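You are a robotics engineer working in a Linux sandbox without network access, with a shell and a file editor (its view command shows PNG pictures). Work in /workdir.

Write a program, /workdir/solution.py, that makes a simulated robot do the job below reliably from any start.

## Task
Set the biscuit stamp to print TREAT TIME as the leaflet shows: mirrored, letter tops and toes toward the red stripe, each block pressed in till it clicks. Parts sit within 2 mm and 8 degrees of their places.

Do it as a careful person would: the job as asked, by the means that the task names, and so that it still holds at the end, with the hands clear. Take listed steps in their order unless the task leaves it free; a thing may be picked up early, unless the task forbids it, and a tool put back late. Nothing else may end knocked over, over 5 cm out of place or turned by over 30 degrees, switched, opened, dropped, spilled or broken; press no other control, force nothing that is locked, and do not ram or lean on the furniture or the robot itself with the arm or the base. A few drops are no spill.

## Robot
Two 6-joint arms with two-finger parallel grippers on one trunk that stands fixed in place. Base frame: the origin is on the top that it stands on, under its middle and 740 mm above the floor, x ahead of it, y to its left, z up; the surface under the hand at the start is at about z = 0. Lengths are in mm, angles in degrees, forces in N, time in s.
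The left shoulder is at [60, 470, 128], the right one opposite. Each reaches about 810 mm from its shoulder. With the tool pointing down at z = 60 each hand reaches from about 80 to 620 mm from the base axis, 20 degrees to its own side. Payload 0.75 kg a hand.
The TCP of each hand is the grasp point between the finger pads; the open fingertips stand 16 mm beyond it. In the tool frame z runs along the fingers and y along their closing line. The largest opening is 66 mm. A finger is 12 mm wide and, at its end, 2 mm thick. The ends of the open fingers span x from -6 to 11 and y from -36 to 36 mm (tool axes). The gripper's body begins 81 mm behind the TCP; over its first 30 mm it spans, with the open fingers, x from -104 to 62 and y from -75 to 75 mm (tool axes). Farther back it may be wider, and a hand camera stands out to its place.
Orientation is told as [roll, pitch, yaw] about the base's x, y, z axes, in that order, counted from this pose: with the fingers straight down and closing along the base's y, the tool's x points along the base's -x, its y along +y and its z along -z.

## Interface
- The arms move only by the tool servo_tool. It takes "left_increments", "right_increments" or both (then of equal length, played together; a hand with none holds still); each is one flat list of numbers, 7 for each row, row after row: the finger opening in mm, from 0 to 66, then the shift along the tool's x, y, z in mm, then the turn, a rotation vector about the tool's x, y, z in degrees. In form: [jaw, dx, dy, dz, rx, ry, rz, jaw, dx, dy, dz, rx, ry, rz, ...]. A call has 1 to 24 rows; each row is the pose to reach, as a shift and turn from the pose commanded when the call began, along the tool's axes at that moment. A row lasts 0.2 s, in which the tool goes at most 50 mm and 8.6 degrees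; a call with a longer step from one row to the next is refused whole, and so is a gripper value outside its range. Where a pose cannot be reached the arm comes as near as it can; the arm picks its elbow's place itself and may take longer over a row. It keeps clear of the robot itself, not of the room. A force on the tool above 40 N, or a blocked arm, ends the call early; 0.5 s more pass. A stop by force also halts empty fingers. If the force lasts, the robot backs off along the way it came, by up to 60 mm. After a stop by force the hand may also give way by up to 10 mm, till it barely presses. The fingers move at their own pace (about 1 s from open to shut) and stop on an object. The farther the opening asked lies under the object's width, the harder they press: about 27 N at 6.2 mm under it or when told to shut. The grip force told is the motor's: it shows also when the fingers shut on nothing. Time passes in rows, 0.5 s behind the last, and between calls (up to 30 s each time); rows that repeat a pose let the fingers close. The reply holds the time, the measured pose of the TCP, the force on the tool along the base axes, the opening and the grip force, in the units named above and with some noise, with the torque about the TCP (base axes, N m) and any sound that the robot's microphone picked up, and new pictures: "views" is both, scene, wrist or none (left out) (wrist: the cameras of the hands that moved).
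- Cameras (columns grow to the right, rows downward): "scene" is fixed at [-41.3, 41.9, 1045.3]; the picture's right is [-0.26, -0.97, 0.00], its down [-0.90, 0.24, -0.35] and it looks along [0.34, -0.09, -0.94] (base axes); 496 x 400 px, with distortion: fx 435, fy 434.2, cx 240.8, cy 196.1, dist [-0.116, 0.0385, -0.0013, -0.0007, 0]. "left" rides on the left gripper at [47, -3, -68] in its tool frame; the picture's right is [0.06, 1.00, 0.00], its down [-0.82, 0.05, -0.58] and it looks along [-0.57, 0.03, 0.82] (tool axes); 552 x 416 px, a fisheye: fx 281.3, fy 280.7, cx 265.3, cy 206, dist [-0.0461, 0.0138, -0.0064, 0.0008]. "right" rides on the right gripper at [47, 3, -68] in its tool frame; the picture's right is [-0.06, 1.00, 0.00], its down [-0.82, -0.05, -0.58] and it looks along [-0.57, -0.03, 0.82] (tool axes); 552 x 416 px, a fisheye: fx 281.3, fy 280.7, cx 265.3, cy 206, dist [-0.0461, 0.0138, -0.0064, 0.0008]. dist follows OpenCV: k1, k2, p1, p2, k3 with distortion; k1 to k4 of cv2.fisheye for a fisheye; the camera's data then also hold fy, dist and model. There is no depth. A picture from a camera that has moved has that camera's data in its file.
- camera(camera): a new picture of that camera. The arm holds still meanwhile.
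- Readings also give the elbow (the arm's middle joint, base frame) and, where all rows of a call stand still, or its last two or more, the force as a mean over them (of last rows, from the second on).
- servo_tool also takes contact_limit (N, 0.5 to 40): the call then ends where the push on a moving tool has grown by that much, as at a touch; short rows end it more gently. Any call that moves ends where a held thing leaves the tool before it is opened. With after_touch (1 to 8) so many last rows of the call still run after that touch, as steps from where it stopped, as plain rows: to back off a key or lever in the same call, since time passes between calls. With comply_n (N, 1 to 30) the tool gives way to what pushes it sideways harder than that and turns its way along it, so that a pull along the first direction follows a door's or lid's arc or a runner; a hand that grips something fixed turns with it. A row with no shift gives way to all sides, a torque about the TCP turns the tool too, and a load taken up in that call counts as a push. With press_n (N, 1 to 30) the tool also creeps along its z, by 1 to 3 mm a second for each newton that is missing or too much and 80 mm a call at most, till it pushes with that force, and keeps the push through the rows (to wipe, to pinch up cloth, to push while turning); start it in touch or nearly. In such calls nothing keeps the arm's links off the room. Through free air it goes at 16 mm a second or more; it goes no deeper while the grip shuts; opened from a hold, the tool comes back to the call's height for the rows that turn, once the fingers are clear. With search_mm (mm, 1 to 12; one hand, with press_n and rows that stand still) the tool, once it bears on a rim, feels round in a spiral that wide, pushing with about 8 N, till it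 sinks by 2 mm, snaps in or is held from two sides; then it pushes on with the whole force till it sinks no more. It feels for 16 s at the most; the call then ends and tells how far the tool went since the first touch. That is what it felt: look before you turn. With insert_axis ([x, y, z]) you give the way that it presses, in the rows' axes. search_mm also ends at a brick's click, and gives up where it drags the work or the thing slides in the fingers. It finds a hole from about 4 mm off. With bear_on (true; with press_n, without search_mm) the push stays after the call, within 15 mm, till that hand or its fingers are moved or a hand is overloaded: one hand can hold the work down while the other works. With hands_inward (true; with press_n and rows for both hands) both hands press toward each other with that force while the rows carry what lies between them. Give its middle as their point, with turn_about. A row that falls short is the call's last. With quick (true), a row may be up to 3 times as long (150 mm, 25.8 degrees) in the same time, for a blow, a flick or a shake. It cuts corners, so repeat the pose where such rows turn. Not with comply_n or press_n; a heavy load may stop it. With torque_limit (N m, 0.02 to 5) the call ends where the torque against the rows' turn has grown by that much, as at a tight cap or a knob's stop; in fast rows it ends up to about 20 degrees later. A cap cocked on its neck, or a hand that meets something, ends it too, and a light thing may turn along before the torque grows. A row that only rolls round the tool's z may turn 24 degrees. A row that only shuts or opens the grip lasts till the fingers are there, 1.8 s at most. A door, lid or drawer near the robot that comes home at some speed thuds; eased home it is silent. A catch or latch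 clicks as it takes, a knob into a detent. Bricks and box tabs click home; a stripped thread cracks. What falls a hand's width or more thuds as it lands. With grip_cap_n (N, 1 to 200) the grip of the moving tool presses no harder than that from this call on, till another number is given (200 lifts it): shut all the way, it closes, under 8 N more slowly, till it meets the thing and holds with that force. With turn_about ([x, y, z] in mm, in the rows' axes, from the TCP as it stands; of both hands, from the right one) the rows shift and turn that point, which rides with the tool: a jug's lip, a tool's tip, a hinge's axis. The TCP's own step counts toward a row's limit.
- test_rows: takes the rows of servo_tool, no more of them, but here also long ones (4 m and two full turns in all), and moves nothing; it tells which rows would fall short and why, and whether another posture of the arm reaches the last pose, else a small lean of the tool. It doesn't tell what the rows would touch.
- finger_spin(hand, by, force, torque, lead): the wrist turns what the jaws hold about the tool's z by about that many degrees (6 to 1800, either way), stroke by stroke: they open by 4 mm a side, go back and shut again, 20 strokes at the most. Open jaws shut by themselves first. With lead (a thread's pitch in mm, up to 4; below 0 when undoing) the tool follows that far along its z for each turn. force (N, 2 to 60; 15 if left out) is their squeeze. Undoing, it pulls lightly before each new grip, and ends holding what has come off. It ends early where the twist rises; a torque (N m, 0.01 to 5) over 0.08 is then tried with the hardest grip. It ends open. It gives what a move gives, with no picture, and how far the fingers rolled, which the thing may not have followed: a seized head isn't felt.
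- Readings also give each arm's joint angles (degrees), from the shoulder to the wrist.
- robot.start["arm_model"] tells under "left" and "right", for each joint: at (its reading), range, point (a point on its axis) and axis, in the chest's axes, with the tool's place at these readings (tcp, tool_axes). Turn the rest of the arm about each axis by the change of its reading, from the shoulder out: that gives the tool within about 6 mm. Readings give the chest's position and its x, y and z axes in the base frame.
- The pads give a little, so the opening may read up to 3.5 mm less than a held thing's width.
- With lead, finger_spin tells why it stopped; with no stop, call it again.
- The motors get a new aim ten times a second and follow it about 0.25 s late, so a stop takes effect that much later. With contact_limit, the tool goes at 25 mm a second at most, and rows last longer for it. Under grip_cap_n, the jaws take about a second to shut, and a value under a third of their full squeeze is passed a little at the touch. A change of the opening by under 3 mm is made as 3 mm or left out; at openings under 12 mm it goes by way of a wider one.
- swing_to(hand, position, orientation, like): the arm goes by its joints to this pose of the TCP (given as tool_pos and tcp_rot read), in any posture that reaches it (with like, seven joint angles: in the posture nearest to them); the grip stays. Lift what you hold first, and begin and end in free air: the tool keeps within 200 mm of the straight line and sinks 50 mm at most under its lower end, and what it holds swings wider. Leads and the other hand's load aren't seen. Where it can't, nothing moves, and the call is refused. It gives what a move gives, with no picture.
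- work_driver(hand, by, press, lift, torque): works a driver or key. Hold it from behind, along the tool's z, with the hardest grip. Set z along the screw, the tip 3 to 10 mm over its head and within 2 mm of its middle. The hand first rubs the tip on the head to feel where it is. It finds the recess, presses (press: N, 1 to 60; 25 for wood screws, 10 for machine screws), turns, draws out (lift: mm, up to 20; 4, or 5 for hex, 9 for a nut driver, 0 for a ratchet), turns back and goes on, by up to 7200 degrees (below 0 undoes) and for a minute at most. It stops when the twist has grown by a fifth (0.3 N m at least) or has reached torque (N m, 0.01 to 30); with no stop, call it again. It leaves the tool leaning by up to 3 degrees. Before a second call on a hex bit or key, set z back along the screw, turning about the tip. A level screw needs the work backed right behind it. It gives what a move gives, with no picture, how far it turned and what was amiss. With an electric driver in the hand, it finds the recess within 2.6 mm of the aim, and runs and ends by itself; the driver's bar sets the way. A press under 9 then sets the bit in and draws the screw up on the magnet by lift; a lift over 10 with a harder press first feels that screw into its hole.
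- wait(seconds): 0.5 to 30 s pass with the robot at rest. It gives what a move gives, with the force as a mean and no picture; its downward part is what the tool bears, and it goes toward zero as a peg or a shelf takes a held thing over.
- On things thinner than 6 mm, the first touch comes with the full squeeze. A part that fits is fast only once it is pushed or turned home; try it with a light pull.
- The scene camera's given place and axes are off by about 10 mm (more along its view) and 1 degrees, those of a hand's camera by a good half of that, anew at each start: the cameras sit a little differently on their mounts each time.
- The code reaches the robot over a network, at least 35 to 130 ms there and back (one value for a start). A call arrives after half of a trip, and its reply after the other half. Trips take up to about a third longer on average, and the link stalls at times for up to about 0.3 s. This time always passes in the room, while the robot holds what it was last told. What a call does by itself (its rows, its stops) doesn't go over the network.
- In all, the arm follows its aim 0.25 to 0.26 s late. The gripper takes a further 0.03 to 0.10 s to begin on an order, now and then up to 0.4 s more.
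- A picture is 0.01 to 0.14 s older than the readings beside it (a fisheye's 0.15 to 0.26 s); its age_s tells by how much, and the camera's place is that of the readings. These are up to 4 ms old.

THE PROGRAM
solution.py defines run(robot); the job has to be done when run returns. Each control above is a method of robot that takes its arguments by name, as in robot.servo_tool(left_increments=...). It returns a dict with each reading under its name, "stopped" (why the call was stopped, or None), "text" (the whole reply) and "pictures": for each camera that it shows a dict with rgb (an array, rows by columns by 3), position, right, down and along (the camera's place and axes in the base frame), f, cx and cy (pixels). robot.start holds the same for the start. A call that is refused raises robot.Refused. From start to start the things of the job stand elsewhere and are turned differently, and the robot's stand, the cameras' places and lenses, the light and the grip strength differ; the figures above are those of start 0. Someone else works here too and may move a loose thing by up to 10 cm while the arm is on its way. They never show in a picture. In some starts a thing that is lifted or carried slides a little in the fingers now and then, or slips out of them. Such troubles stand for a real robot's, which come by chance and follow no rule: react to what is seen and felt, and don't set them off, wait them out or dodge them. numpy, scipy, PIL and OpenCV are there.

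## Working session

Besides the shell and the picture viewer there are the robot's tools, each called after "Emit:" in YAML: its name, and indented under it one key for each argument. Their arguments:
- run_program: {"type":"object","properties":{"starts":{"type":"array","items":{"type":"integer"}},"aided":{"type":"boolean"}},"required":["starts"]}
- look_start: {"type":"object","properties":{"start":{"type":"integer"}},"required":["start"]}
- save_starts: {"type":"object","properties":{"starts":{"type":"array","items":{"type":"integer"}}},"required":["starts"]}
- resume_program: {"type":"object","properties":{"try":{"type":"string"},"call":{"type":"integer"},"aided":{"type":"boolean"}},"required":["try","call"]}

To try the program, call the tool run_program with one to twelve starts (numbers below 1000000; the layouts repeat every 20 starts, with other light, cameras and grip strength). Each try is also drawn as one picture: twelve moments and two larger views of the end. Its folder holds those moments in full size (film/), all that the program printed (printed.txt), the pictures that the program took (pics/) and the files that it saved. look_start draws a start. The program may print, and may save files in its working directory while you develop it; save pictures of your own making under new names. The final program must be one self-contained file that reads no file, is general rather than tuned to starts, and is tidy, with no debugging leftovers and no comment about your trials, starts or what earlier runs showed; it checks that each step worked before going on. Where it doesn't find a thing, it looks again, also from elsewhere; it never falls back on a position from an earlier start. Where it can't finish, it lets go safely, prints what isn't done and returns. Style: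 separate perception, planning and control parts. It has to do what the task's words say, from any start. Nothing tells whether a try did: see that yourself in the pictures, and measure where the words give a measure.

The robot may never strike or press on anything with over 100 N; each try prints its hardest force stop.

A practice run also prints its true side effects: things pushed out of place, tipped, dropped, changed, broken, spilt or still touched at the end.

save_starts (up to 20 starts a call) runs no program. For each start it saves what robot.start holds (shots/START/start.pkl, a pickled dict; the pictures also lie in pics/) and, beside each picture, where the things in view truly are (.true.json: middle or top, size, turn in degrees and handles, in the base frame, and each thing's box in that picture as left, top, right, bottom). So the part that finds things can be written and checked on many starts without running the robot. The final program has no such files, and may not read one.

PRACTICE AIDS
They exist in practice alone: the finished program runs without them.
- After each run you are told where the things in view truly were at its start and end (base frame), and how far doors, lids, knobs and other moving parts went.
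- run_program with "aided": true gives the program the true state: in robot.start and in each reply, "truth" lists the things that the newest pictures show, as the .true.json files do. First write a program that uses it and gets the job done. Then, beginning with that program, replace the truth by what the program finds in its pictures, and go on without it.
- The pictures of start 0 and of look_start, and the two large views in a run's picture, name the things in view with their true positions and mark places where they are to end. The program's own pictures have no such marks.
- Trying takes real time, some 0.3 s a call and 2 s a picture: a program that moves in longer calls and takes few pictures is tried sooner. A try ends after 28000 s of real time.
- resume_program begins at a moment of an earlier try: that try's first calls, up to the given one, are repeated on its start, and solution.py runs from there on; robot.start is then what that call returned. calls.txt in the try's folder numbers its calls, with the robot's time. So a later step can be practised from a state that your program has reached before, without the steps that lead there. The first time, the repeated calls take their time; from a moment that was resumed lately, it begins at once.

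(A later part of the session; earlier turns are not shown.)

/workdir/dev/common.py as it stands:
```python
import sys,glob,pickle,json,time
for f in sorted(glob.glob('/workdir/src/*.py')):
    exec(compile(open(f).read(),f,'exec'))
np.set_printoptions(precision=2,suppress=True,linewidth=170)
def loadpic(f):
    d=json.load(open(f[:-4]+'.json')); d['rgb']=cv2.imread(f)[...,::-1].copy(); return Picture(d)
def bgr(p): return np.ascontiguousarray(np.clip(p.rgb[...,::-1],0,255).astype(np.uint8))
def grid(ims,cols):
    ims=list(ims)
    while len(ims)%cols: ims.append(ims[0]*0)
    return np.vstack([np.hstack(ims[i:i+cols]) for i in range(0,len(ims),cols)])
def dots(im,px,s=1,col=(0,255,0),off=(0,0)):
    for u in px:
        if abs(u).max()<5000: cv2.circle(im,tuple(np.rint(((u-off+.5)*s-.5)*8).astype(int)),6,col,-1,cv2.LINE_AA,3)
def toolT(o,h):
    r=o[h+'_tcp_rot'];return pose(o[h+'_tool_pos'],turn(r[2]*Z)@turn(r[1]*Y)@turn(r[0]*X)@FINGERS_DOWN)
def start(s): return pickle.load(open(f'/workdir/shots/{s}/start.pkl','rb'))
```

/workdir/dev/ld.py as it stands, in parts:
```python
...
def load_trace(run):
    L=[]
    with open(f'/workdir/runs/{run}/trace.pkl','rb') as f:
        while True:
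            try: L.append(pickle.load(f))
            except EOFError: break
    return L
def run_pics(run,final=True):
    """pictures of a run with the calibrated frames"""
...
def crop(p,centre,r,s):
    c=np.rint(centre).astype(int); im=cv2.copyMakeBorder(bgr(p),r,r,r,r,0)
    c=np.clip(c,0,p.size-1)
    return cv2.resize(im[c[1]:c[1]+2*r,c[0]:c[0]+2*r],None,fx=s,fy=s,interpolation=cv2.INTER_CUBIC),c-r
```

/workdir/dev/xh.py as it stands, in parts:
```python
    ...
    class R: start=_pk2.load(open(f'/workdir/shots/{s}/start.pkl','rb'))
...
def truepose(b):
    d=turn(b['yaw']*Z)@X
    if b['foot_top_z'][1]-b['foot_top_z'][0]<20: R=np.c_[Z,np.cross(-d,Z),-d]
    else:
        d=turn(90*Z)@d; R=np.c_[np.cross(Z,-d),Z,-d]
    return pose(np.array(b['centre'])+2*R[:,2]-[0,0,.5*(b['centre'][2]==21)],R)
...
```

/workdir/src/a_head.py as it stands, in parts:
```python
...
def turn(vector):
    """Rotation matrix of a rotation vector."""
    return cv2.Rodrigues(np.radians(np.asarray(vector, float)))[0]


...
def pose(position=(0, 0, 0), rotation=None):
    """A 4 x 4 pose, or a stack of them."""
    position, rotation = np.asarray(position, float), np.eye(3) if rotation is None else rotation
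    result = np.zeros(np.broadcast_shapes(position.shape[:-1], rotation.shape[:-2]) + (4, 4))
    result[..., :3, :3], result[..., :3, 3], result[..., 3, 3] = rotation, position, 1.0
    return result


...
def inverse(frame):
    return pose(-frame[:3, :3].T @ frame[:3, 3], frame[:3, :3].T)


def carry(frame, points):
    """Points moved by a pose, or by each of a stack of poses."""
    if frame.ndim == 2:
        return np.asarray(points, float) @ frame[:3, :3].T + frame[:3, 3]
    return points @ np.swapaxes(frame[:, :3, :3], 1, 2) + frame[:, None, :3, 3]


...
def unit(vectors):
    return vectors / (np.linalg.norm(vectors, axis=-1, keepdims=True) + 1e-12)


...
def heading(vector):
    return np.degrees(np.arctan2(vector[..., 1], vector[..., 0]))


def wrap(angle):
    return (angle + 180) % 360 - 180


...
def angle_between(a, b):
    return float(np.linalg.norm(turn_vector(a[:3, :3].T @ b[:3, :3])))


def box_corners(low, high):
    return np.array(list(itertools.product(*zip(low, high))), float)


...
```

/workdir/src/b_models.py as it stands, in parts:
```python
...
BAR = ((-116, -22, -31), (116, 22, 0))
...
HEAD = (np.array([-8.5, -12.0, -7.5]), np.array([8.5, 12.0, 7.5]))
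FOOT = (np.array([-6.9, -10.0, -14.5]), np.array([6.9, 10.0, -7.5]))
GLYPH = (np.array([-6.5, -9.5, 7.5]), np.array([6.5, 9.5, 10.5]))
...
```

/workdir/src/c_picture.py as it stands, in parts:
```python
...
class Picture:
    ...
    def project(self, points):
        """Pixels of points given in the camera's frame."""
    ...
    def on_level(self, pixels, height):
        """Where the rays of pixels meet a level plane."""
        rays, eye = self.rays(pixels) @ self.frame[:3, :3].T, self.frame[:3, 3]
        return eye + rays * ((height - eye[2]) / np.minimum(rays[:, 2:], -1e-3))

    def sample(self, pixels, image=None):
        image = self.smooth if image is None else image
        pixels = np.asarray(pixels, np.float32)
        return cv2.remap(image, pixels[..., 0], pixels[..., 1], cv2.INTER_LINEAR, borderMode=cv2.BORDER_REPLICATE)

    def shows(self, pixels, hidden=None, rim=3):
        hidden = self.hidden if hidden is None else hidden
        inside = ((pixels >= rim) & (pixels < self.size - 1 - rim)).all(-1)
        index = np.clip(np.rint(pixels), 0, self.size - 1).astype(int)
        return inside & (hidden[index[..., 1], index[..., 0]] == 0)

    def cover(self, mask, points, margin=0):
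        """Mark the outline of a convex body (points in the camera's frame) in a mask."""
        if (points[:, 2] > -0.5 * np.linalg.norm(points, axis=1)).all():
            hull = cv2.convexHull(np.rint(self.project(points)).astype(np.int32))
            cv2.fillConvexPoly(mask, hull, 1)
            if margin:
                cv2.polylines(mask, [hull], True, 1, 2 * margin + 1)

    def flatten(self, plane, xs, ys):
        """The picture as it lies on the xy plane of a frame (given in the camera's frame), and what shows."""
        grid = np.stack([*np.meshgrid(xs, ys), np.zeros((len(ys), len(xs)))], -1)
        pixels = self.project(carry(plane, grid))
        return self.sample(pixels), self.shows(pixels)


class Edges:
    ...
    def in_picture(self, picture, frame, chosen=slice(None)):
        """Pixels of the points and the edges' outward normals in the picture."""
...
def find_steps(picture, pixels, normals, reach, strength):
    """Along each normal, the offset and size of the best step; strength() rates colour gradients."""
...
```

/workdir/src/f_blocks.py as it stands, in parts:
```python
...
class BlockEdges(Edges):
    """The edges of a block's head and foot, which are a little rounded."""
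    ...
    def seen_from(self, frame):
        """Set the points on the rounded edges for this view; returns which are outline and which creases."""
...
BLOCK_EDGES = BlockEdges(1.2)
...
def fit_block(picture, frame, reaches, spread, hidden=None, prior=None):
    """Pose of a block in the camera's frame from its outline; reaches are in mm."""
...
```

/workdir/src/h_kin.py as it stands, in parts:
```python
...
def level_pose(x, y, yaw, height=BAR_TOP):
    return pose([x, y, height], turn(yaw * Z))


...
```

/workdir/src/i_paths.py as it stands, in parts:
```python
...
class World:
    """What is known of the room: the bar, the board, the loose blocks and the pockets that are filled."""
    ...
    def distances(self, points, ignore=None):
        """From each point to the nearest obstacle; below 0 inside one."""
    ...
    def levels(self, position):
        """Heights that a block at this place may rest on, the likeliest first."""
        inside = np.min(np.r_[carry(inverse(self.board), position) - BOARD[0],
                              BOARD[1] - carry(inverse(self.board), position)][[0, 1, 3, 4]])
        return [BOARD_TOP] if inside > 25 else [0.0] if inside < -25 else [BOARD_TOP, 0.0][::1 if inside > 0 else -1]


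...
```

Emit:
run_program:
  starts: [1,2,4,6,7,9,10,13]
  aided: true

```text
start 1: the program ran to its end; ended at 152 s after 81 calls; force stops 0; side effects: none; picture: runs/010_start1/film.png
truly, at the start (base frame, mm): type block middle [289.0, -164.0, 21.0], turned -3.0 degrees; type block middle [403.0, 106.0, 21.0], turned -140.0 degrees; type block middle [255.0, -345.0, 21.0], turned 55.0 degrees; type block middle [403.0, -47.0, 21.0], turned 96.0 degrees; type block middle [143.0, 162.0, 21.0], turned 50.0 degrees; type block middle [204.0, -238.0, 21.0], turned 41.0 degrees; type block middle [154.0, -10.0, 21.0], turned 49.0 degrees; type block middle [142.0, -241.0, 21.0], turned -134.0 degrees; type block middle [295.0, -332.0, 21.0], turned -4.0 degrees; type block middle [288.0, -89.0, 21.0], turned 19.0 degrees; type block middle [396.0, 11.0, 21.0], turned -25.0 degrees; type block middle [375.0, -92.0, 21.0], turned 153.0 degrees; stamp bar middle [233.0, -70.0, 28.0], turned -90.0 degrees; stamp parts board middle [285.0, -70.0, 10.0], turned -90.0 degrees; stamp leaflet middle [568.0, -187.0, 133.0], turned -90.0 degrees
truly, at the end (base frame, mm): type block middle [289.0, -164.0, 21.0], turned -3.0 degrees; type block middle [403.0, 106.0, 21.0], turned -140.0 degrees; type block middle [255.0, -345.0, 21.0], turned 55.0 degrees; type block middle [403.0, -47.0, 21.0], turned 96.0 degrees; type block middle [143.0, 162.0, 21.0], turned 50.0 degrees; type block middle [204.0, -238.0, 21.0], turned 41.0 degrees; type block middle [154.0, -10.0, 21.0], turned 49.0 degrees; type block middle [142.0, -241.0, 21.0], turned -134.0 degrees; type block middle [295.0, -332.0, 21.0], turned -4.0 degrees; type block middle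 [288.0, -89.0, 21.0], turned 19.0 degrees; type block middle [396.0, 11.0, 21.0], turned -25.0 degrees; type block middle [375.0, -92.0, 21.0], turned 153.0 degrees; stamp bar middle [233.0, -70.0, 28.0], turned -90.0 degrees

start 2: the program ran to its end; ended at 148 s after 81 calls; force stops 0; side effects: none; picture: runs/010_start2/film.png
truly, at the start (base frame, mm): type block middle [401.0, -26.0, 21.0], turned 106.0 degrees; type block middle [259.0, 229.0, 21.0], turned -92.0 degrees; type block middle [230.0, -282.0, 21.0], turned -41.0 degrees; type block middle [338.0, 74.0, 21.0], turned -164.0 degrees; type block middle [164.0, 174.0, 21.0], turned 138.0 degrees; type block middle [84.0, -111.0, 9.0], turned -23.0 degrees; type block middle [140.0, -4.0, 21.0], turned -86.0 degrees; type block middle [182.0, -127.0, 21.0], turned 111.0 degrees; type block middle [358.0, -227.0, 21.0], turned 100.0 degrees; type block middle [298.0, 52.0, 21.0], turned 175.0 degrees; type block middle [321.0, -62.0, 21.0], turned 40.0 degrees; type block middle [399.0, 205.0, 21.0], turned 90.0 degrees; stamp bar middle [233.0, 30.0, 28.0], turned -90.0 degrees; stamp parts board middle [285.0, 30.0, 10.0], turned -90.0 degrees; stamp leaflet middle [611.0, -86.0, 133.0], turned -96.0 degrees; carton leaflet middle [631.0, 360.0, 133.0], turned 90.0 degrees
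truly, at the end (base frame, mm): type block middle [401.0, -26.0, 21.0], turned 106.0 degrees; type block middle [259.0, 229.0, 21.0], turned -92.0 degrees; type block middle [230.0, -282.0, 21.0], turned -41.0 degrees; type block middle [338.0, 74.0, 21.0], turned -164.0 degrees; type block middle [164.0, 174.0, 21.0], turned 138.0 degrees; type block middle [84.0, -111.0, 9.0], turned -23.0 degrees; type block middle [140.0, -4.0, 21.0], turned -86.0 degrees; type block middle [182.0, -127.0, 21.0], turned 111.0 degrees; type block middle [358.0, -227.0, 21.0], turned 100.0 degrees; type block middle [298.0, 52.0, 21.0], turned 175.0 degrees; type block middle [321.0, -62.0, 21.0], turned 40.0 degrees; type block middle [399.0, 205.0, 21.0], turned 90.0 degrees

start 4: the program ran to its end; ended at 151 s after 81 calls; force stops 0; side effects: none; picture: runs/010_start4/film.png
truly, at the start (base frame, mm): type block middle [419.0, -80.0, 21.0], turned -44.0 degrees; type block middle [337.0, 137.0, 21.0], turned -35.0 degrees; type block middle [238.0, -373.0, 21.0], turned 174.0 degrees; type block middle [280.0, 89.0, 21.0], turned -160.0 degrees; type block middle [160.0, -168.0, 21.0], turned 26.0 degrees; type block middle [176.0, -372.0, 21.0], turned -54.0 degrees; type block middle [176.0, 33.0, 21.0], turned -113.0 degrees; type block middle [106.0, -287.0, 13.0], turned 160.0 degrees; type block middle [411.0, -310.0, 21.0], turned -14.0 degrees; type block middle [342.0, -96.0, 21.0], turned 95.0 degrees; type block middle [356.0, 29.0, 21.0], turned -140.0 degrees; type block middle [411.0, -124.0, 21.0], turned 76.0 degrees; stamp leaflet middle [572.0, -182.0, 133.0], turned -94.0 degrees; stamp parts board middle [285.0, -70.0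, 10.0], turned -90.0 degrees; stamp bar middle [233.0, -70.0, 28.0], turned -90.0 degrees; carton leaflet middle [631.0, 260.0, 133.0], turned 90.0 degrees
truly, at the end (base frame, mm): type block middle [419.0, -80.0, 21.0], turned -44.0 degrees; type block middle [337.0, 137.0, 21.0], turned -35.0 degrees; type block middle [238.0, -373.0, 21.0], turned 174.0 degrees; type block middle [280.0, 89.0, 21.0], turned -160.0 degrees; type block middle [160.0, -168.0, 21.0], turned 26.0 degrees; type block middle [176.0, -372.0, 21.0], turned -54.0 degrees; type block middle [176.0, 33.0, 21.0], turned -113.0 degrees; type block middle [72.0, -227.0, 13.0], turned 170.0 degrees; type block middle [411.0, -310.0, 21.0], turned -14.0 degrees; type block middle [342.0, -96.0, 21.0], turned 95.0 degrees; type block middle [356.0, 29.0, 21.0], turned -140.0 degrees; type block middle [411.0, -124.0, 21.0], turned 76.0 degrees; stamp bar middle [233.0, -70.0, 28.0], turned -90.0 degrees

start 6: the program ran to its end; ended at 148 s after 79 calls; force stops 0; side effects: none; picture: runs/010_start6/film.png
truly, at the start (base frame, mm): type block middle [361.0, -62.0, 21.0], turned -60.0 degrees; type block middle [297.0, 17.0, 21.0], turned 46.0 degrees; type block middle [364.0, -210.0, 21.0], turned 79.0 degrees; type block middle [343.0, 34.0, 21.0], turned -38.0 degrees; type block middle [121.0, 343.0, 21.0], turned 144.0 degrees; type block middle [81.0, -137.0, 21.0], turned 137.0 degrees; type block middle [126.0, 15.0, 21.0], turned 166.0 degrees; type block middle [110.0, -73.0, 21.0], turned -80.0 degrees; type block middle [226.0, -281.0, 21.0], turned 145.0 degrees; type block middle [334.0, 206.0, 21.0], turned 12.0 degrees; type block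 middle [315.0, -168.0, 21.0], turned -26.0 degrees; type block middle [263.0, 216.0, 21.0], turned -79.0 degrees; stamp leaflet middle [568.0, -112.0, 133.0], turned -93.0 degrees; stamp parts board middle [235.0, 30.0, 10.0], turned -90.0 degrees; stamp bar middle [183.0, 30.0, 28.0], turned -90.0 degrees; carton leaflet middle [581.0, 360.0, 133.0], turned 90.0 degrees
truly, at the end (base frame, mm): type block middle [361.0, -62.0, 21.0], turned -60.0 degrees; type block middle [297.0, 17.0, 21.0], turned 46.0 degrees; type block middle [364.0, -210.0, 21.0], turned 79.0 degrees; type block middle [343.0, 34.0, 21.0], turned -38.0 degrees; type block middle [121.0, 343.0, 21.0], turned 144.0 degrees; type block middle [81.0, -137.0, 21.0], turned 137.0 degrees; type block middle [126.0, 15.0, 21.0], turned 166.0 degrees; type block middle [110.0, -73.0, 21.0], turned -80.0 degrees; type block middle [226.0, -281.0, 21.0], turned 145.0 degrees; type block middle [334.0, 206.0, 21.0], turned 12.0 degrees; type block middle [315.0, -168.0, 21.0], turned -26.0 degrees; type block middle [263.0, 216.0, 21.0], turned -79.0 degrees; carton leaflet middle [581.0, 360.0, 133.0], turned 90.0 degrees

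start 7: the program ran to its end; ended at 153 s after 81 calls; force stops 0; side effects: none; picture: runs/010_start7/film.png
truly, at the start (base frame, mm): type block middle [406.0, 8.0, 21.0], turned -135.0 degrees; type block middle [290.0, -167.0, 21.0], turned 74.0 degrees; type block middle [328.0, -383.0, 21.0], turned -62.0 degrees; type block middle [352.0, 126.0, 21.0], turned -95.0 degrees; type block middle [175.0, -47.0, 21.0], turned -133.0 degrees; type block middle [144.0, -343.0, 21.0], turned 144.0 degrees; type block middle [190.0, 230.0, 21.0], turned 29.0 degrees; type block middle [201.0, -340.0, 21.0], turned 145.0 degrees; type block middle [374.0, -344.0, 21.0], turned 117.0 degrees; type block middle [361.0, -214.0, 21.0], turned 9.0 degrees; type block middle [353.0, 38.0, 21.0], turned -140.0 degrees; type block middle [380.0, -37.0, 21.0], turned -141.0 degrees; stamp bar middle [233.0, -70.0, 28.0], turned -90.0 degrees; stamp parts board middle [285.0, -70.0, 10.0], turned -90.0 degrees; stamp leaflet middle [560.0, -179.0, 133.0], turned -89.0 degrees; carton leaflet middle [631.0, 260.0, 133.0], turned 90.0 degrees
truly, at the end (base frame, mm): type block middle [406.0, 8.0, 21.0], turned -135.0 degrees; type block middle [290.0, -167.0, 21.0], turned 74.0 degrees; type block middle [328.0, -383.0, 21.0], turned -62.0 degrees; type block middle [352.0, 126.0, 21.0], turned -95.0 degrees; type block middle [175.0, -47.0, 21.0], turned -133.0 degrees; type block middle [144.0, -343.0, 21.0], turned 144.0 degrees; type block middle [190.0, 230.0, 21.0], turned 29.0 degrees; type block middle [201.0, -340.0, 21.0], turned 145.0 degrees; type block middle [374.0, -344.0, 21.0], turned 117.0 degrees; type block middle [361.0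, -214.0, 21.0], turned 9.0 degrees; type block middle [353.0, 38.0, 21.0], turned -140.0 degrees; type block middle [380.0, -37.0, 21.0], turned -141.0 degrees; stamp bar middle [233.0, -70.0, 28.0], turned -90.0 degrees

start 9: the program ran to its end; ended at 151 s after 82 calls; force stops 0; side effects: none; picture: runs/010_start9/film.png
truly, at the start (base frame, mm): type block middle [315.0, -144.0, 21.0], turned 49.0 degrees; type block middle [324.0, 26.0, 21.0], turned -166.0 degrees; type block middle [257.0, -384.0, 21.0], turned -75.0 degrees; type block middle [402.0, 4.0, 21.0], turned -80.0 degrees; type block middle [182.0, 115.0, 21.0], turned 72.0 degrees; type block middle [186.0, -407.0, 12.0], turned -93.0 degrees; type block middle [151.0, 172.0, 21.0], turned -125.0 degrees; type block middle [182.0, 61.0, 21.0], turned -2.0 degrees; type block middle [317.0, -345.0, 21.0], turned -127.0 degrees; type block middle [306.0, -19.0, 21.0], turned -56.0 degrees; type block middle [358.0, -119.0, 21.0], turned 134.0 degrees; type block middle [383.0, -56.0, 21.0], turned -110.0 degrees; stamp bar middle [233.0, -70.0, 28.0], turned -90.0 degrees; stamp parts board middle [285.0, -70.0, 10.0], turned -90.0 degrees; stamp leaflet middle [578.0, -274.0, 133.0], turned -92.0 degrees; carton leaflet middle [631.0, 260.0, 133.0], turned 90.0 degrees
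truly, at the end (base frame, mm): type block middle [315.0, -144.0, 21.0], turned 49.0 degrees; type block middle [324.0, 26.0, 21.0], turned -166.0 degrees; type block middle [257.0, -384.0, 21.0], turned -75.0 degrees; type block middle [402.0, 4.0, 21.0], turned -80.0 degrees; type block middle [182.0, 115.0, 21.0], turned 72.0 degrees; type block middle [186.0, -407.0, 12.0], turned -93.0 degrees; type block middle [151.0, 172.0, 21.0], turned -125.0 degrees; type block middle [182.0, 61.0, 21.0], turned -2.0 degrees; type block middle [317.0, -345.0, 21.0], turned -127.0 degrees; type block middle [306.0, -19.0, 21.0], turned -56.0 degrees; type block middle [358.0, -119.0, 21.0], turned 134.0 degrees; type block middle [383.0, -56.0, 21.0], turned -110.0 degrees; stamp leaflet middle [578.0, -274.0, 133.0], turned -92.0 degrees; stamp bar middle [233.0, -70.0, 28.0], turned -90.0 degrees

start 10: the program ran to its end; ended at 146 s after 81 calls; force stops 0; side effects: none; picture: runs/010_start10/film.png
truly, at the start (base frame, mm): type block middle [417.0, 181.0, 21.0], turned -42.0 degrees; type block middle [354.0, 33.0, 21.0], turned -157.0 degrees; type block middle [377.0, -252.0, 21.0], turned 43.0 degrees; type block middle [442.0, -19.0, 21.0], turned 98.0 degrees; type block middle [209.0, 42.0, 21.0], turned 15.0 degrees; type block middle [251.0, -235.0, 21.0], turned -23.0 degrees; type block middle [270.0, 284.0, 21.0], turned -50.0 degrees; type block middle [214.0, -182.0, 21.0], turned 66.0 degrees; type block middle [314.0, -288.0, 21.0], turned -131.0 degrees; type block middle [363.0, 230.0, 21.0], turned 177.0 degrees; type block middle [400.0, 3.0, 21.0], turned -107.0 degrees; type block middle [371.0, 189.0,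 21.0], turned 121.0 degrees; stamp bar middle [283.0, 30.0, 28.0], turned -90.0 degrees; stamp parts board middle [335.0, 30.0, 10.0], turned -90.0 degrees; stamp leaflet middle [612.0, -101.0, 133.0], turned -90.0 degrees; carton leaflet middle [681.0, 360.0, 133.0], turned 90.0 degrees
truly, at the end (base frame, mm): type block middle [417.0, 181.0, 21.0], turned -42.0 degrees; type block middle [354.0, 33.0, 21.0], turned -157.0 degrees; type block middle [377.0, -252.0, 21.0], turned 43.0 degrees; type block middle [442.0, -19.0, 21.0], turned 98.0 degrees; type block middle [209.0, 42.0, 21.0], turned 15.0 degrees; type block middle [251.0, -235.0, 21.0], turned -23.0 degrees; type block middle [270.0, 284.0, 21.0], turned -50.0 degrees; type block middle [214.0, -182.0, 21.0], turned 66.0 degrees; type block middle [314.0, -288.0, 21.0], turned -131.0 degrees; type block middle [363.0, 230.0, 21.0], turned 177.0 degrees; type block middle [400.0, 3.0, 21.0], turned -107.0 degrees; type block middle [371.0, 189.0, 21.0], turned 121.0 degrees

start 13: the program ran to its end; ended at 150 s after 81 calls; force stops 0; side effects: none; picture: runs/010_start13/film.png
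truly, at the start (base frame, mm): type block middle [418.0, -154.0, 21.0], turned -168.0 degrees; type block middle [303.0, -187.0, 21.0], turned 146.0 degrees; type block middle [335.0, -369.0, 21.0], turned -170.0 degrees; type block middle [257.0, 90.0, 21.0], turned 30.0 degrees; type block middle [212.0, 161.0, 21.0], turned 8.0 degrees; type block middle [105.0, -172.0, 9.0], turned 105.0 degrees; type block middle [102.0, 173.0, 12.0], turned 153.0 degrees; type block middle [170.0, -56.0, 21.0], turned 40.0 degrees; type block middle [399.0, -316.0, 21.0], turned -56.0 degrees; type block middle [317.0, -71.0, 21.0], turned -1.0 degrees; type block middle [369.0, -111.0, 21.0], turned -180.0 degrees; type block middle [383.0, 99.0, 21.0], turned -130.0 degrees; stamp bar middle [233.0, -70.0, 28.0], turned -90.0 degrees; stamp parts board middle [285.0, -70.0, 10.0], turned -90.0 degrees; stamp leaflet middle [596.0, -257.0, 133.0], turned -83.0 degrees; carton leaflet middle [631.0, 260.0, 133.0], turned 90.0 degrees
truly, at the end (base frame, mm): type block middle [418.0, -154.0, 21.0], turned -168.0 degrees; type block middle [303.0, -187.0, 21.0], turned 146.0 degrees; type block middle [335.0, -369.0, 21.0], turned -170.0 degrees; type block middle [257.0, 90.0, 21.0], turned 30.0 degrees; type block middle [212.0, 161.0, 21.0], turned 8.0 degrees; type block middle [105.0, -172.0, 9.0], turned 105.0 degrees; type block middle [102.0, 173.0, 12.0], turned 153.0 degrees; type block middle [170.0, -56.0, 21.0], turned 40.0 degrees; type block middle [399.0, -316.0, 21.0], turned -56.0 degrees; type block middle [317.0, -71.0, 21.0], turned -1.0 degrees; type block middle [369.0, -111.0, 21.0], turned -180.0 degrees; type block middle [383.0, 99.0, 21.0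], turned -130.0 degrees; stamp leaflet middle [596.0, -257.0, 133.0], turned -83.0 degrees; stamp bar middle [233.0, -70.0, 28.0], turned -90.0 degrees
```

```bash
cd /workdir; grep -h 'cal\|no \|skip' runs/010_start*/out.txt; grep -h view runs/010_start*/out.txt | awk '{print $(NF-1)}' | sort -n | head -8 | tr '\n' ' '; grep -h '^go' runs/010_start*/out.txt | awk '{print $4,$5}' | sort -k2 -n | tail -4; python - <<'EOF'
exec(open('/workdir/dev/ld.py').read())
ims=[]
for s in (1,2,4,6,7,9,10,13):
    P=run_pics(f'010_start{s}'); L=load_trace(f'010_start{s}')
    sv=[d for t,d in L if t=='survey']; ins=[d for t,d in L if t=='inspect']
    for d in (sv[0],ins[-1]):
        ims.append(cv2.resize(bgr([p for p in P if p.hand==d[0] and np.allclose(p.joints,d[1])][0]),None,fx=.85,fy=.85,interpolation=cv2.INTER_AREA))
cv2.imwrite('v/a.png',grid(ims,4))
EOF
```

```text
left cal [ 0.   -0.01  0.02 -2.73 -0.22 -0.36  0.13  0.03  0.14] bar [242.65 -65.13  43.  ] -89.03
right cal [ 0.93  0.87 -1.05 -1.69  0.22 -0.57  0.3  -0.81 -0.08] bar [233.1  -68.88  43.  ] -89.91
left cal [ 0.    0.16 -0.22 -2.63  1.41  0.53  0.34  0.94  0.02] bar [285.5   35.29  43.  ] -89.31
right cal [ 0.26  0.06 -0.36  0.62 -0.16  0.7   0.28 -0.74  0.07] bar [281.04  32.54  43.  ] -89.84
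left cal [ 0.    0.19 -0.14 -2.12  2.25  2.43 -0.18  0.24 -0.23] bar [233.19 -67.03  43.  ] -89.24
right cal [ 0.99  0.1  -0.2  -0.68 -0.56  2.38  0.59 -0.39  0.15] bar [230.93 -67.87  43.  ] -89.46
left cal [ 0.    0.06  0.08 -2.53  1.36 -1.76  0.23 -1.06  0.17] bar [234.39  34.73  43.  ] -89.22
right cal [ 0.18  0.03 -0.04  0.99 -0.67 -1.42  0.08 -0.2  -0.27] bar [230.98  31.98  43.  ] -89.59
left cal [ 0.   -0.28 -0.47  1.5  -3.65 -2.9   0.15  0.73  0.21] bar [242.23 -73.48  43.  ] -90.5
right cal [-0.47  0.06  0.12 -1.11 -0.56  1.52 -0.36 -0.29 -0.  ] bar [240.28 -74.16  43.  ] -90.69
left cal [ 0.   -0.92  0.05 -1.08  1.    2.27  0.33  0.24  0.32] bar [184.82  33.84  43.  ] -91.26
skip (-60, -100, 110) [ 89.66  12.17  99.55 -21.36  69.52  97.39]
right cal [ 0.77  1.12 -0.8  -4.15 -0.7   3.47 -0.   -0.83  0.21] bar [191.29  27.72  43.  ] -90.7
left cal [ 0.    0.25 -0.01 -3.04 -0.93 -0.27  0.04  0.08  0.11] bar [245.   -63.68  43.  ] -89.08
right cal [-0.21  0.54 -0.62  0.33  1.02  2.15 -0.41  0.3  -0.04] bar [232.5  -68.57  43.  ] -90.24
left cal [-0.    0.75 -1.42 -0.88 -3.26  2.55 -0.61 -0.11 -0.36] bar [249.58 -71.23  43.  ] -89.89
right cal [-1.94 -0.7   0.88  2.46 -0.17 -0.22 -0.68 -0.29 -0.16] bar [239.38 -74.17  43.  ] -91.09
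0.71 0.8 0.82 0.82 0.84 0.85 0.87 0.87 True 2.47
True 2.49
True 3.16
True 5.84
```

View /workdir/v/a.png

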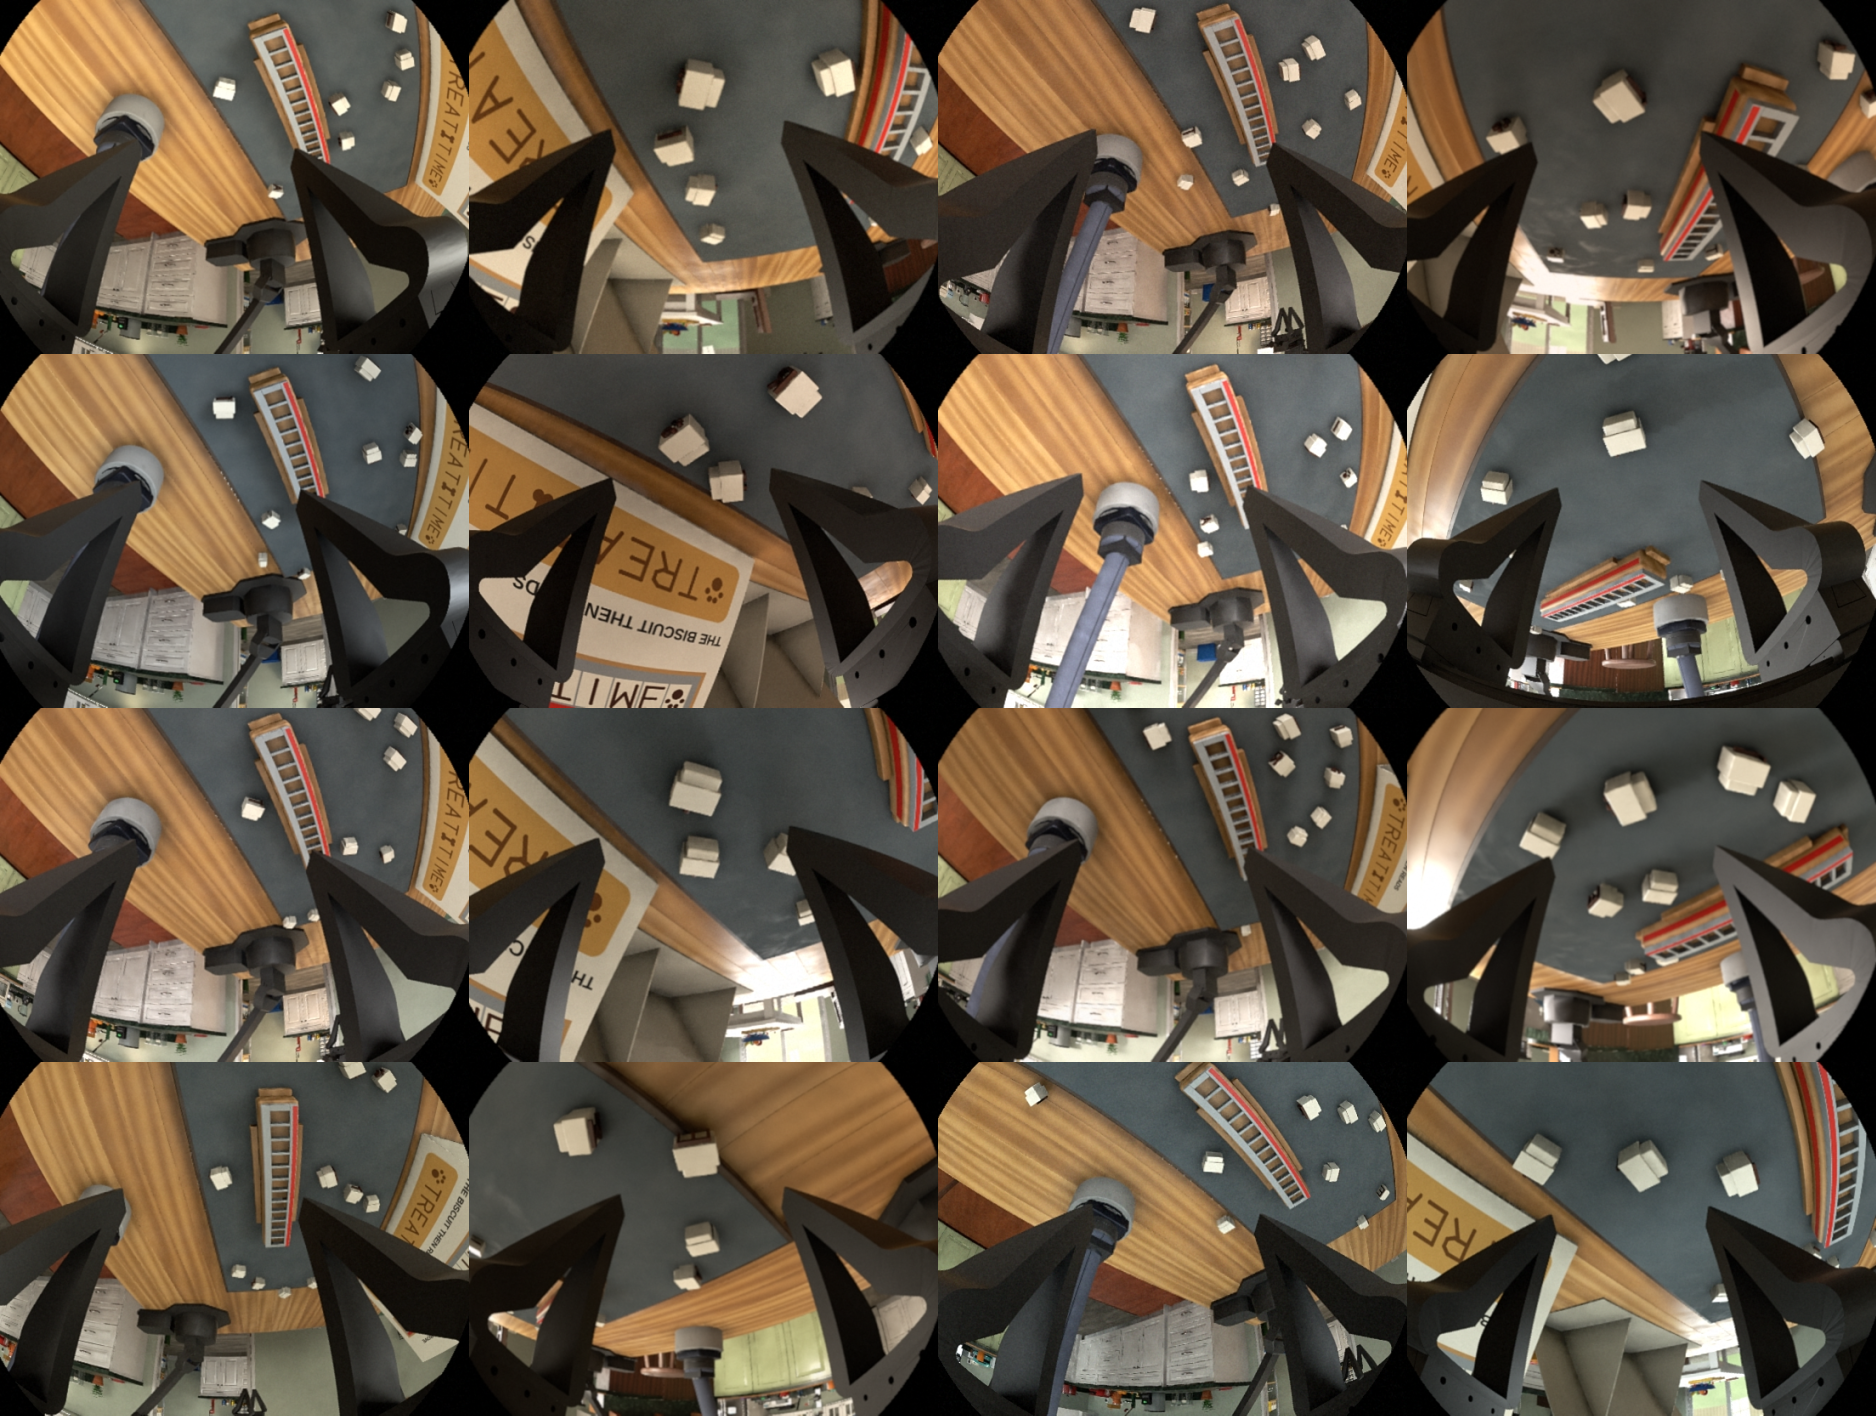

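```bash
cd /workdir && cat >> src/f_blocks.py <<'EOF'
def paleness(rgb):
    return np.log(np.minimum(rgb[..., 0], 1.25 * rgb[..., 2]) + 15)


def find_spots(picture, within):
    """Places of pale spots of a block's size that the camera sees from above, at most `within` from it."""
    cell, height, eye = 2.5, 22.0, picture.frame[:3, 3]
    xs, ys = (np.arange(max(low, middle - within), min(high, middle + within), cell)
              for middle, low, high in zip(eye, (-120, -680), (680, 680)))
    flat, shown = picture.flatten(inverse(picture.frame) @ pose(height * Z), xs, ys)
    pale = cv2.GaussianBlur(paleness(flat), (0, 0), 0.8)
    ground = cv2.morphologyEx(pale, cv2.MORPH_OPEN, cv2.getStructuringElement(cv2.MORPH_ELLIPSE, (19, 19)))
    rise = cv2.GaussianBlur((pale - ground) * shown, (0, 0), 2.2)
    rows, columns = np.nonzero((rise == cv2.dilate(rise, np.ones((13, 13), np.uint8))) & (rise > 0.3) & shown)
    spots = np.c_[xs[columns], ys[rows], np.full(len(rows), height)]
    reach = np.linalg.norm(spots - eye, axis=1)
    return spots[(reach < within) & (eye[2] - height > 0.4 * reach)]


# How a block can rest: its rotation at yaw 0, the height of its origin, and the yaws that look different.
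RESTS = {"flat": (turn(-90 * Y), 8.5, 360), "on edge": (turn(90 * X), 12.0, 360),
         "upright": (np.eye(3), 14.5, 180), "inverted": (turn(180 * X), 10.5, 180)}
COARSE_EDGES = BlockEdges(2.5)
RESTING_SPREAD = np.array([4.0, 4.0, 1.0, 1.0, 1.0, 8.0])


def rest_of(frame):
    """The name of the rest that is nearest to a pose."""
    axis = np.abs(frame[2, :3]).argmax()
    return ("flat", "on edge", "upright" if frame[2, 2] > 0 else "inverted")[axis]


def fit_resting(picture, frame, reaches):
    """A block's pose in the base frame, held near its level and its rest."""
    spread = np.sqrt(np.kron(np.eye(2), frame[:3, :3].T ** 2) @ RESTING_SPREAD ** 2)
    fit = fit_block(picture, inverse(picture.frame) @ frame, reaches, spread)
    fit.rating = rate_block(picture, fit.frame) if fit.count else -1.0
    fit.frame = picture.frame @ fit.frame
    return fit


def rate_block(picture, frame):
    """How well a block at this pose (camera frame) explains the picture: near 1 if it does."""
    middle, radius = picture.project(frame[:3, 3]), 27 * picture.focal[0] / np.linalg.norm(frame[:3, 3])
    low, high = (np.clip(middle + way * radius, 0, picture.size).astype(int) for way in (-1, 1))
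    masks = []
    for boxes in ((HEAD, FOOT), (GLYPH,)):
        mask = np.zeros(picture.hidden.shape, np.uint8)
        for box in boxes:
            picture.cover(mask, carry(frame, box_corners(*box)))
        masks.append(mask[low[1]:high[1], low[0]:high[0]])
    window = np.s_[low[1]:high[1], low[0]:high[0]]
    body, glyph, colour, shown = *masks, picture.smooth[window], picture.hidden[window] == 0
    eye = inverse(frame)[:3, 3]
    if eye[2] < HEAD[1][2]:
        glyph = glyph & ~body
    step = np.ones((3, 3), np.uint8)
    inside = (cv2.erode(body & ~glyph, step, iterations=2) > 0) & shown
    if inside.sum() < 20:
        return -1.0
    around = (cv2.dilate(body, step, iterations=int(radius / 6) + 1) > cv2.dilate(body, step)) & shown
    cream = np.median(colour[inside][paleness(colour[inside]) >= np.percentile(paleness(colour[inside]), 60)], 0)
    tint = np.log((colour[..., 0] + 5) / (colour[..., 2] + 5) * (cream[2] + 5) / (cream[0] + 5))
    shade = paleness(colour) - paleness(cream)
    creamy = (tint > -0.12) & (tint < 0.2 - 0.3 * shade) & (shade > -1.1)
    spill = (around & creamy & (shade > -0.35)).sum() / body.sum()
    marked = (glyph > 0) & shown
    blank = marked.sum() * max(0.0, 0.25 - (shade[marked] < -0.6).mean()) * 4 / body.sum() if marked.any() else 0.0
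    outline, crease = BLOCK_EDGES.seen_from(frame)
    pixels, normals = BLOCK_EDGES.in_picture(picture, frame, outline)
    weight = picture.shows(pixels) * np.linalg.norm(
        np.cross(unit(BLOCK_EDGES.points[outline] - eye), BLOCK_EDGES.along[outline]), axis=1)
    _, size = find_steps(picture, pixels, normals, 1.0, pale_falls)
    edges = (weight * np.minimum(size / 0.06, 1)).sum() / (weight.sum() + 3)
    return float(edges - (1 - creamy[inside].mean()) - 2 * spill - blank)


def identify(picture, spot, levels):
    """The best fit of a resting block to the pale spot at this place."""
    camera = inverse(picture.frame)
    pixel = picture.pixels(spot)
    scale = picture.focal[0] / np.linalg.norm(carry(camera, spot))
    blurred = np.log(cv2.GaussianBlur(picture.rgb[..., ::2], (0, 0), 0.7 * scale) + 25)
    slopes = np.dstack([cv2.Sobel(blurred, cv2.CV_32F, *order, scale=scale / 8) for order in ((1, 0), (0, 1))])
    shifts = scale * np.array(list(itertools.product(np.arange(-8, 8.1, 1.0), repeat=2)))
    guesses = []
    for level, (rotation, height, period) in itertools.product(levels, RESTS.values()):
        middle = picture.on_level(pixel, level + height)[0]
        scored = []
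        for yaw in range(0, period, 10):
            frame = camera @ pose(middle, turn(yaw * Z) @ rotation)
            pixels, normals = COARSE_EDGES.in_picture(picture, frame, COARSE_EDGES.seen_from(frame)[0])
            slope = picture.sample(pixels + shifts[:, None], slopes)
            fall = np.maximum(0, -(slope[..., :2] * normals[:, :1] + slope[..., 2:] * normals[:, 1:]).min(-1))
            scores = (fall / (fall + 0.08)).mean(1)
            scored.append((scores.max(), yaw, pixel + shifts[scores.argmax()]))
        for before, (score, yaw, place), after in zip(scored[-1:] + scored, scored, scored[1:] + scored[:1]):
            if score >= max(before[0], after[0]):
                guesses.append((score, pose(picture.on_level(place, level + height)[0], turn(yaw * Z) @ rotation)))
    guesses.sort(key=lambda guess: -guess[0])
    fits = [fit_resting(picture, frame, (1.5, 1.2, 0.8, 0.5)) for _, frame in guesses[:6 + 3 * len(levels)]]
    identify.fits = fits
    return max(fits, key=lambda fit: fit.rating)


EOF
cat > dev/t18.py <<'EOF'
exec(open('/workdir/dev/ld.py').read())
ims=[];R=[]
def cls(b):
    h=b['foot_top_z'][1]-b['foot_top_z'][0]
    return 'flat' if h<20 else 'on edge' if b['tilt']==90 else 'upright' if b['tilt']<45 else 'inverted'
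for s in map(int,sys.argv[1:]):
    run=f'010_start{s}';P=run_pics(run); L=load_trace(run)
    bar=[d for t,d in L if t=='state'][0][1]['bar']; th=[d for t,d in L if t=='truth'][0]
    tb=[t for t in th if t['name']=='stamp bar'][0]; M=bar@inverse(level_pose(*tb['centre'][:2],-90)); B=[t for t in th if t['name']=='type block']; C=carry(M,[b['centre'] for b in B])
    W=World([np.array([60,470,128]),np.array([60,-470,128])]);W.bar=W.board=bar
    seen=np.zeros(len(B),int);fp=0
    for t,d in L:
        if t not in('survey','inspect'):continue
        p=[p for p in P if p.hand==d[0] and np.allclose(p.joints,d[1])][0]
        p.cover(p.hidden,carry(inverse(p.frame)@bar,box_corners(*BAR)),1)
        S=find_spots(p,450 if t=='survey' else 230);S=S[W.distances(S)>4] if len(S) else S
        for sp in S:
            e=np.linalg.norm((C-sp)[:,:2],axis=1);i=e.argmin()
            if t=='survey':
                if e[i]<18:seen[i]+=1
                else: fp+=1
                continue
            t0=time.time();f=identify(p,sp,W.levels(sp));dt=time.time()-t0
            b=B[i];r=rest_of(f.frame);dist=np.linalg.norm(sp-p.frame[:3,3])
            if e[i]>20: ok='FP'
            else:
                dy=wrap(heading(-f.frame[:3,2])-heading(M[:3,0])-b['yaw']+(90 if r=='on edge' else 0))
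                if r=='on edge': dy=(dy+90)%180-90
                ok='ok' if r==cls(b) and (abs(dy)<14 or r in('upright','inverted')) else 'BAD'
            others=[g.rating for g in identify.fits if angle_between(g.frame,f.frame)>20]
            R.append((ok,f.rating,dist,f.rating-max(others+[-1]),dt))
            if ok!='ok' and f.rating>.3 or ok=='ok' and (f.rating<.6 or R[-1][3]<.04) or ok=='BAD':
                im,o=crop(p,p.pixels(f.frame[:3,3]),45,2.6);fr=inverse(p.frame)@f.frame;ol,cr=BLOCK_EDGES.seen_from(fr);px=p.project(carry(fr,BLOCK_EDGES.points));dots(im,px[ol],2.6,(0,255,0),o);dots(im,px[cr],2.6,(255,0,0),o)
                cv2.putText(im,f'{s} {p.name[:3]} {ok} {r} {f.rating:.2f} {R[-1][3]:.2f}',(2,12),0,.42,(0,255,255));ims.append(im)
    print(s,'seen',seen,'fp',fp)
for k in('ok','BAD','FP'):
    a=np.array([r[1:] for r in R if r[0]==k])
    if len(a):print(k,len(a),np.percentile(a,[0,5,50,95,100],axis=0).T)
if ims: cv2.imwrite('v/a.png',grid(ims[:48],8))
EOF
python dev/t18.py 1 2 4 6 7 9 10 13
```

```text
1 seen [6 3 2 4 2 2 5 2 2 5 6 4] fp 1Traceback (most recent call last):
  File "/workdir/dev/t18.py", line 9, in <module>
    tb=[t for t in th if t['name']=='stamp bar'][0]; M=bar@inverse(level_pose(*tb['centre'][:2],-90)); B=[t for t in th if t['name']=='type block']; C=carry(M,[b['centre'] for b in B])
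       ~~~~~~~~~~~~~~~~~~~~~~~~~~~~~~~~~~~~~~~~~^^^
IndexError: list index out of range
```

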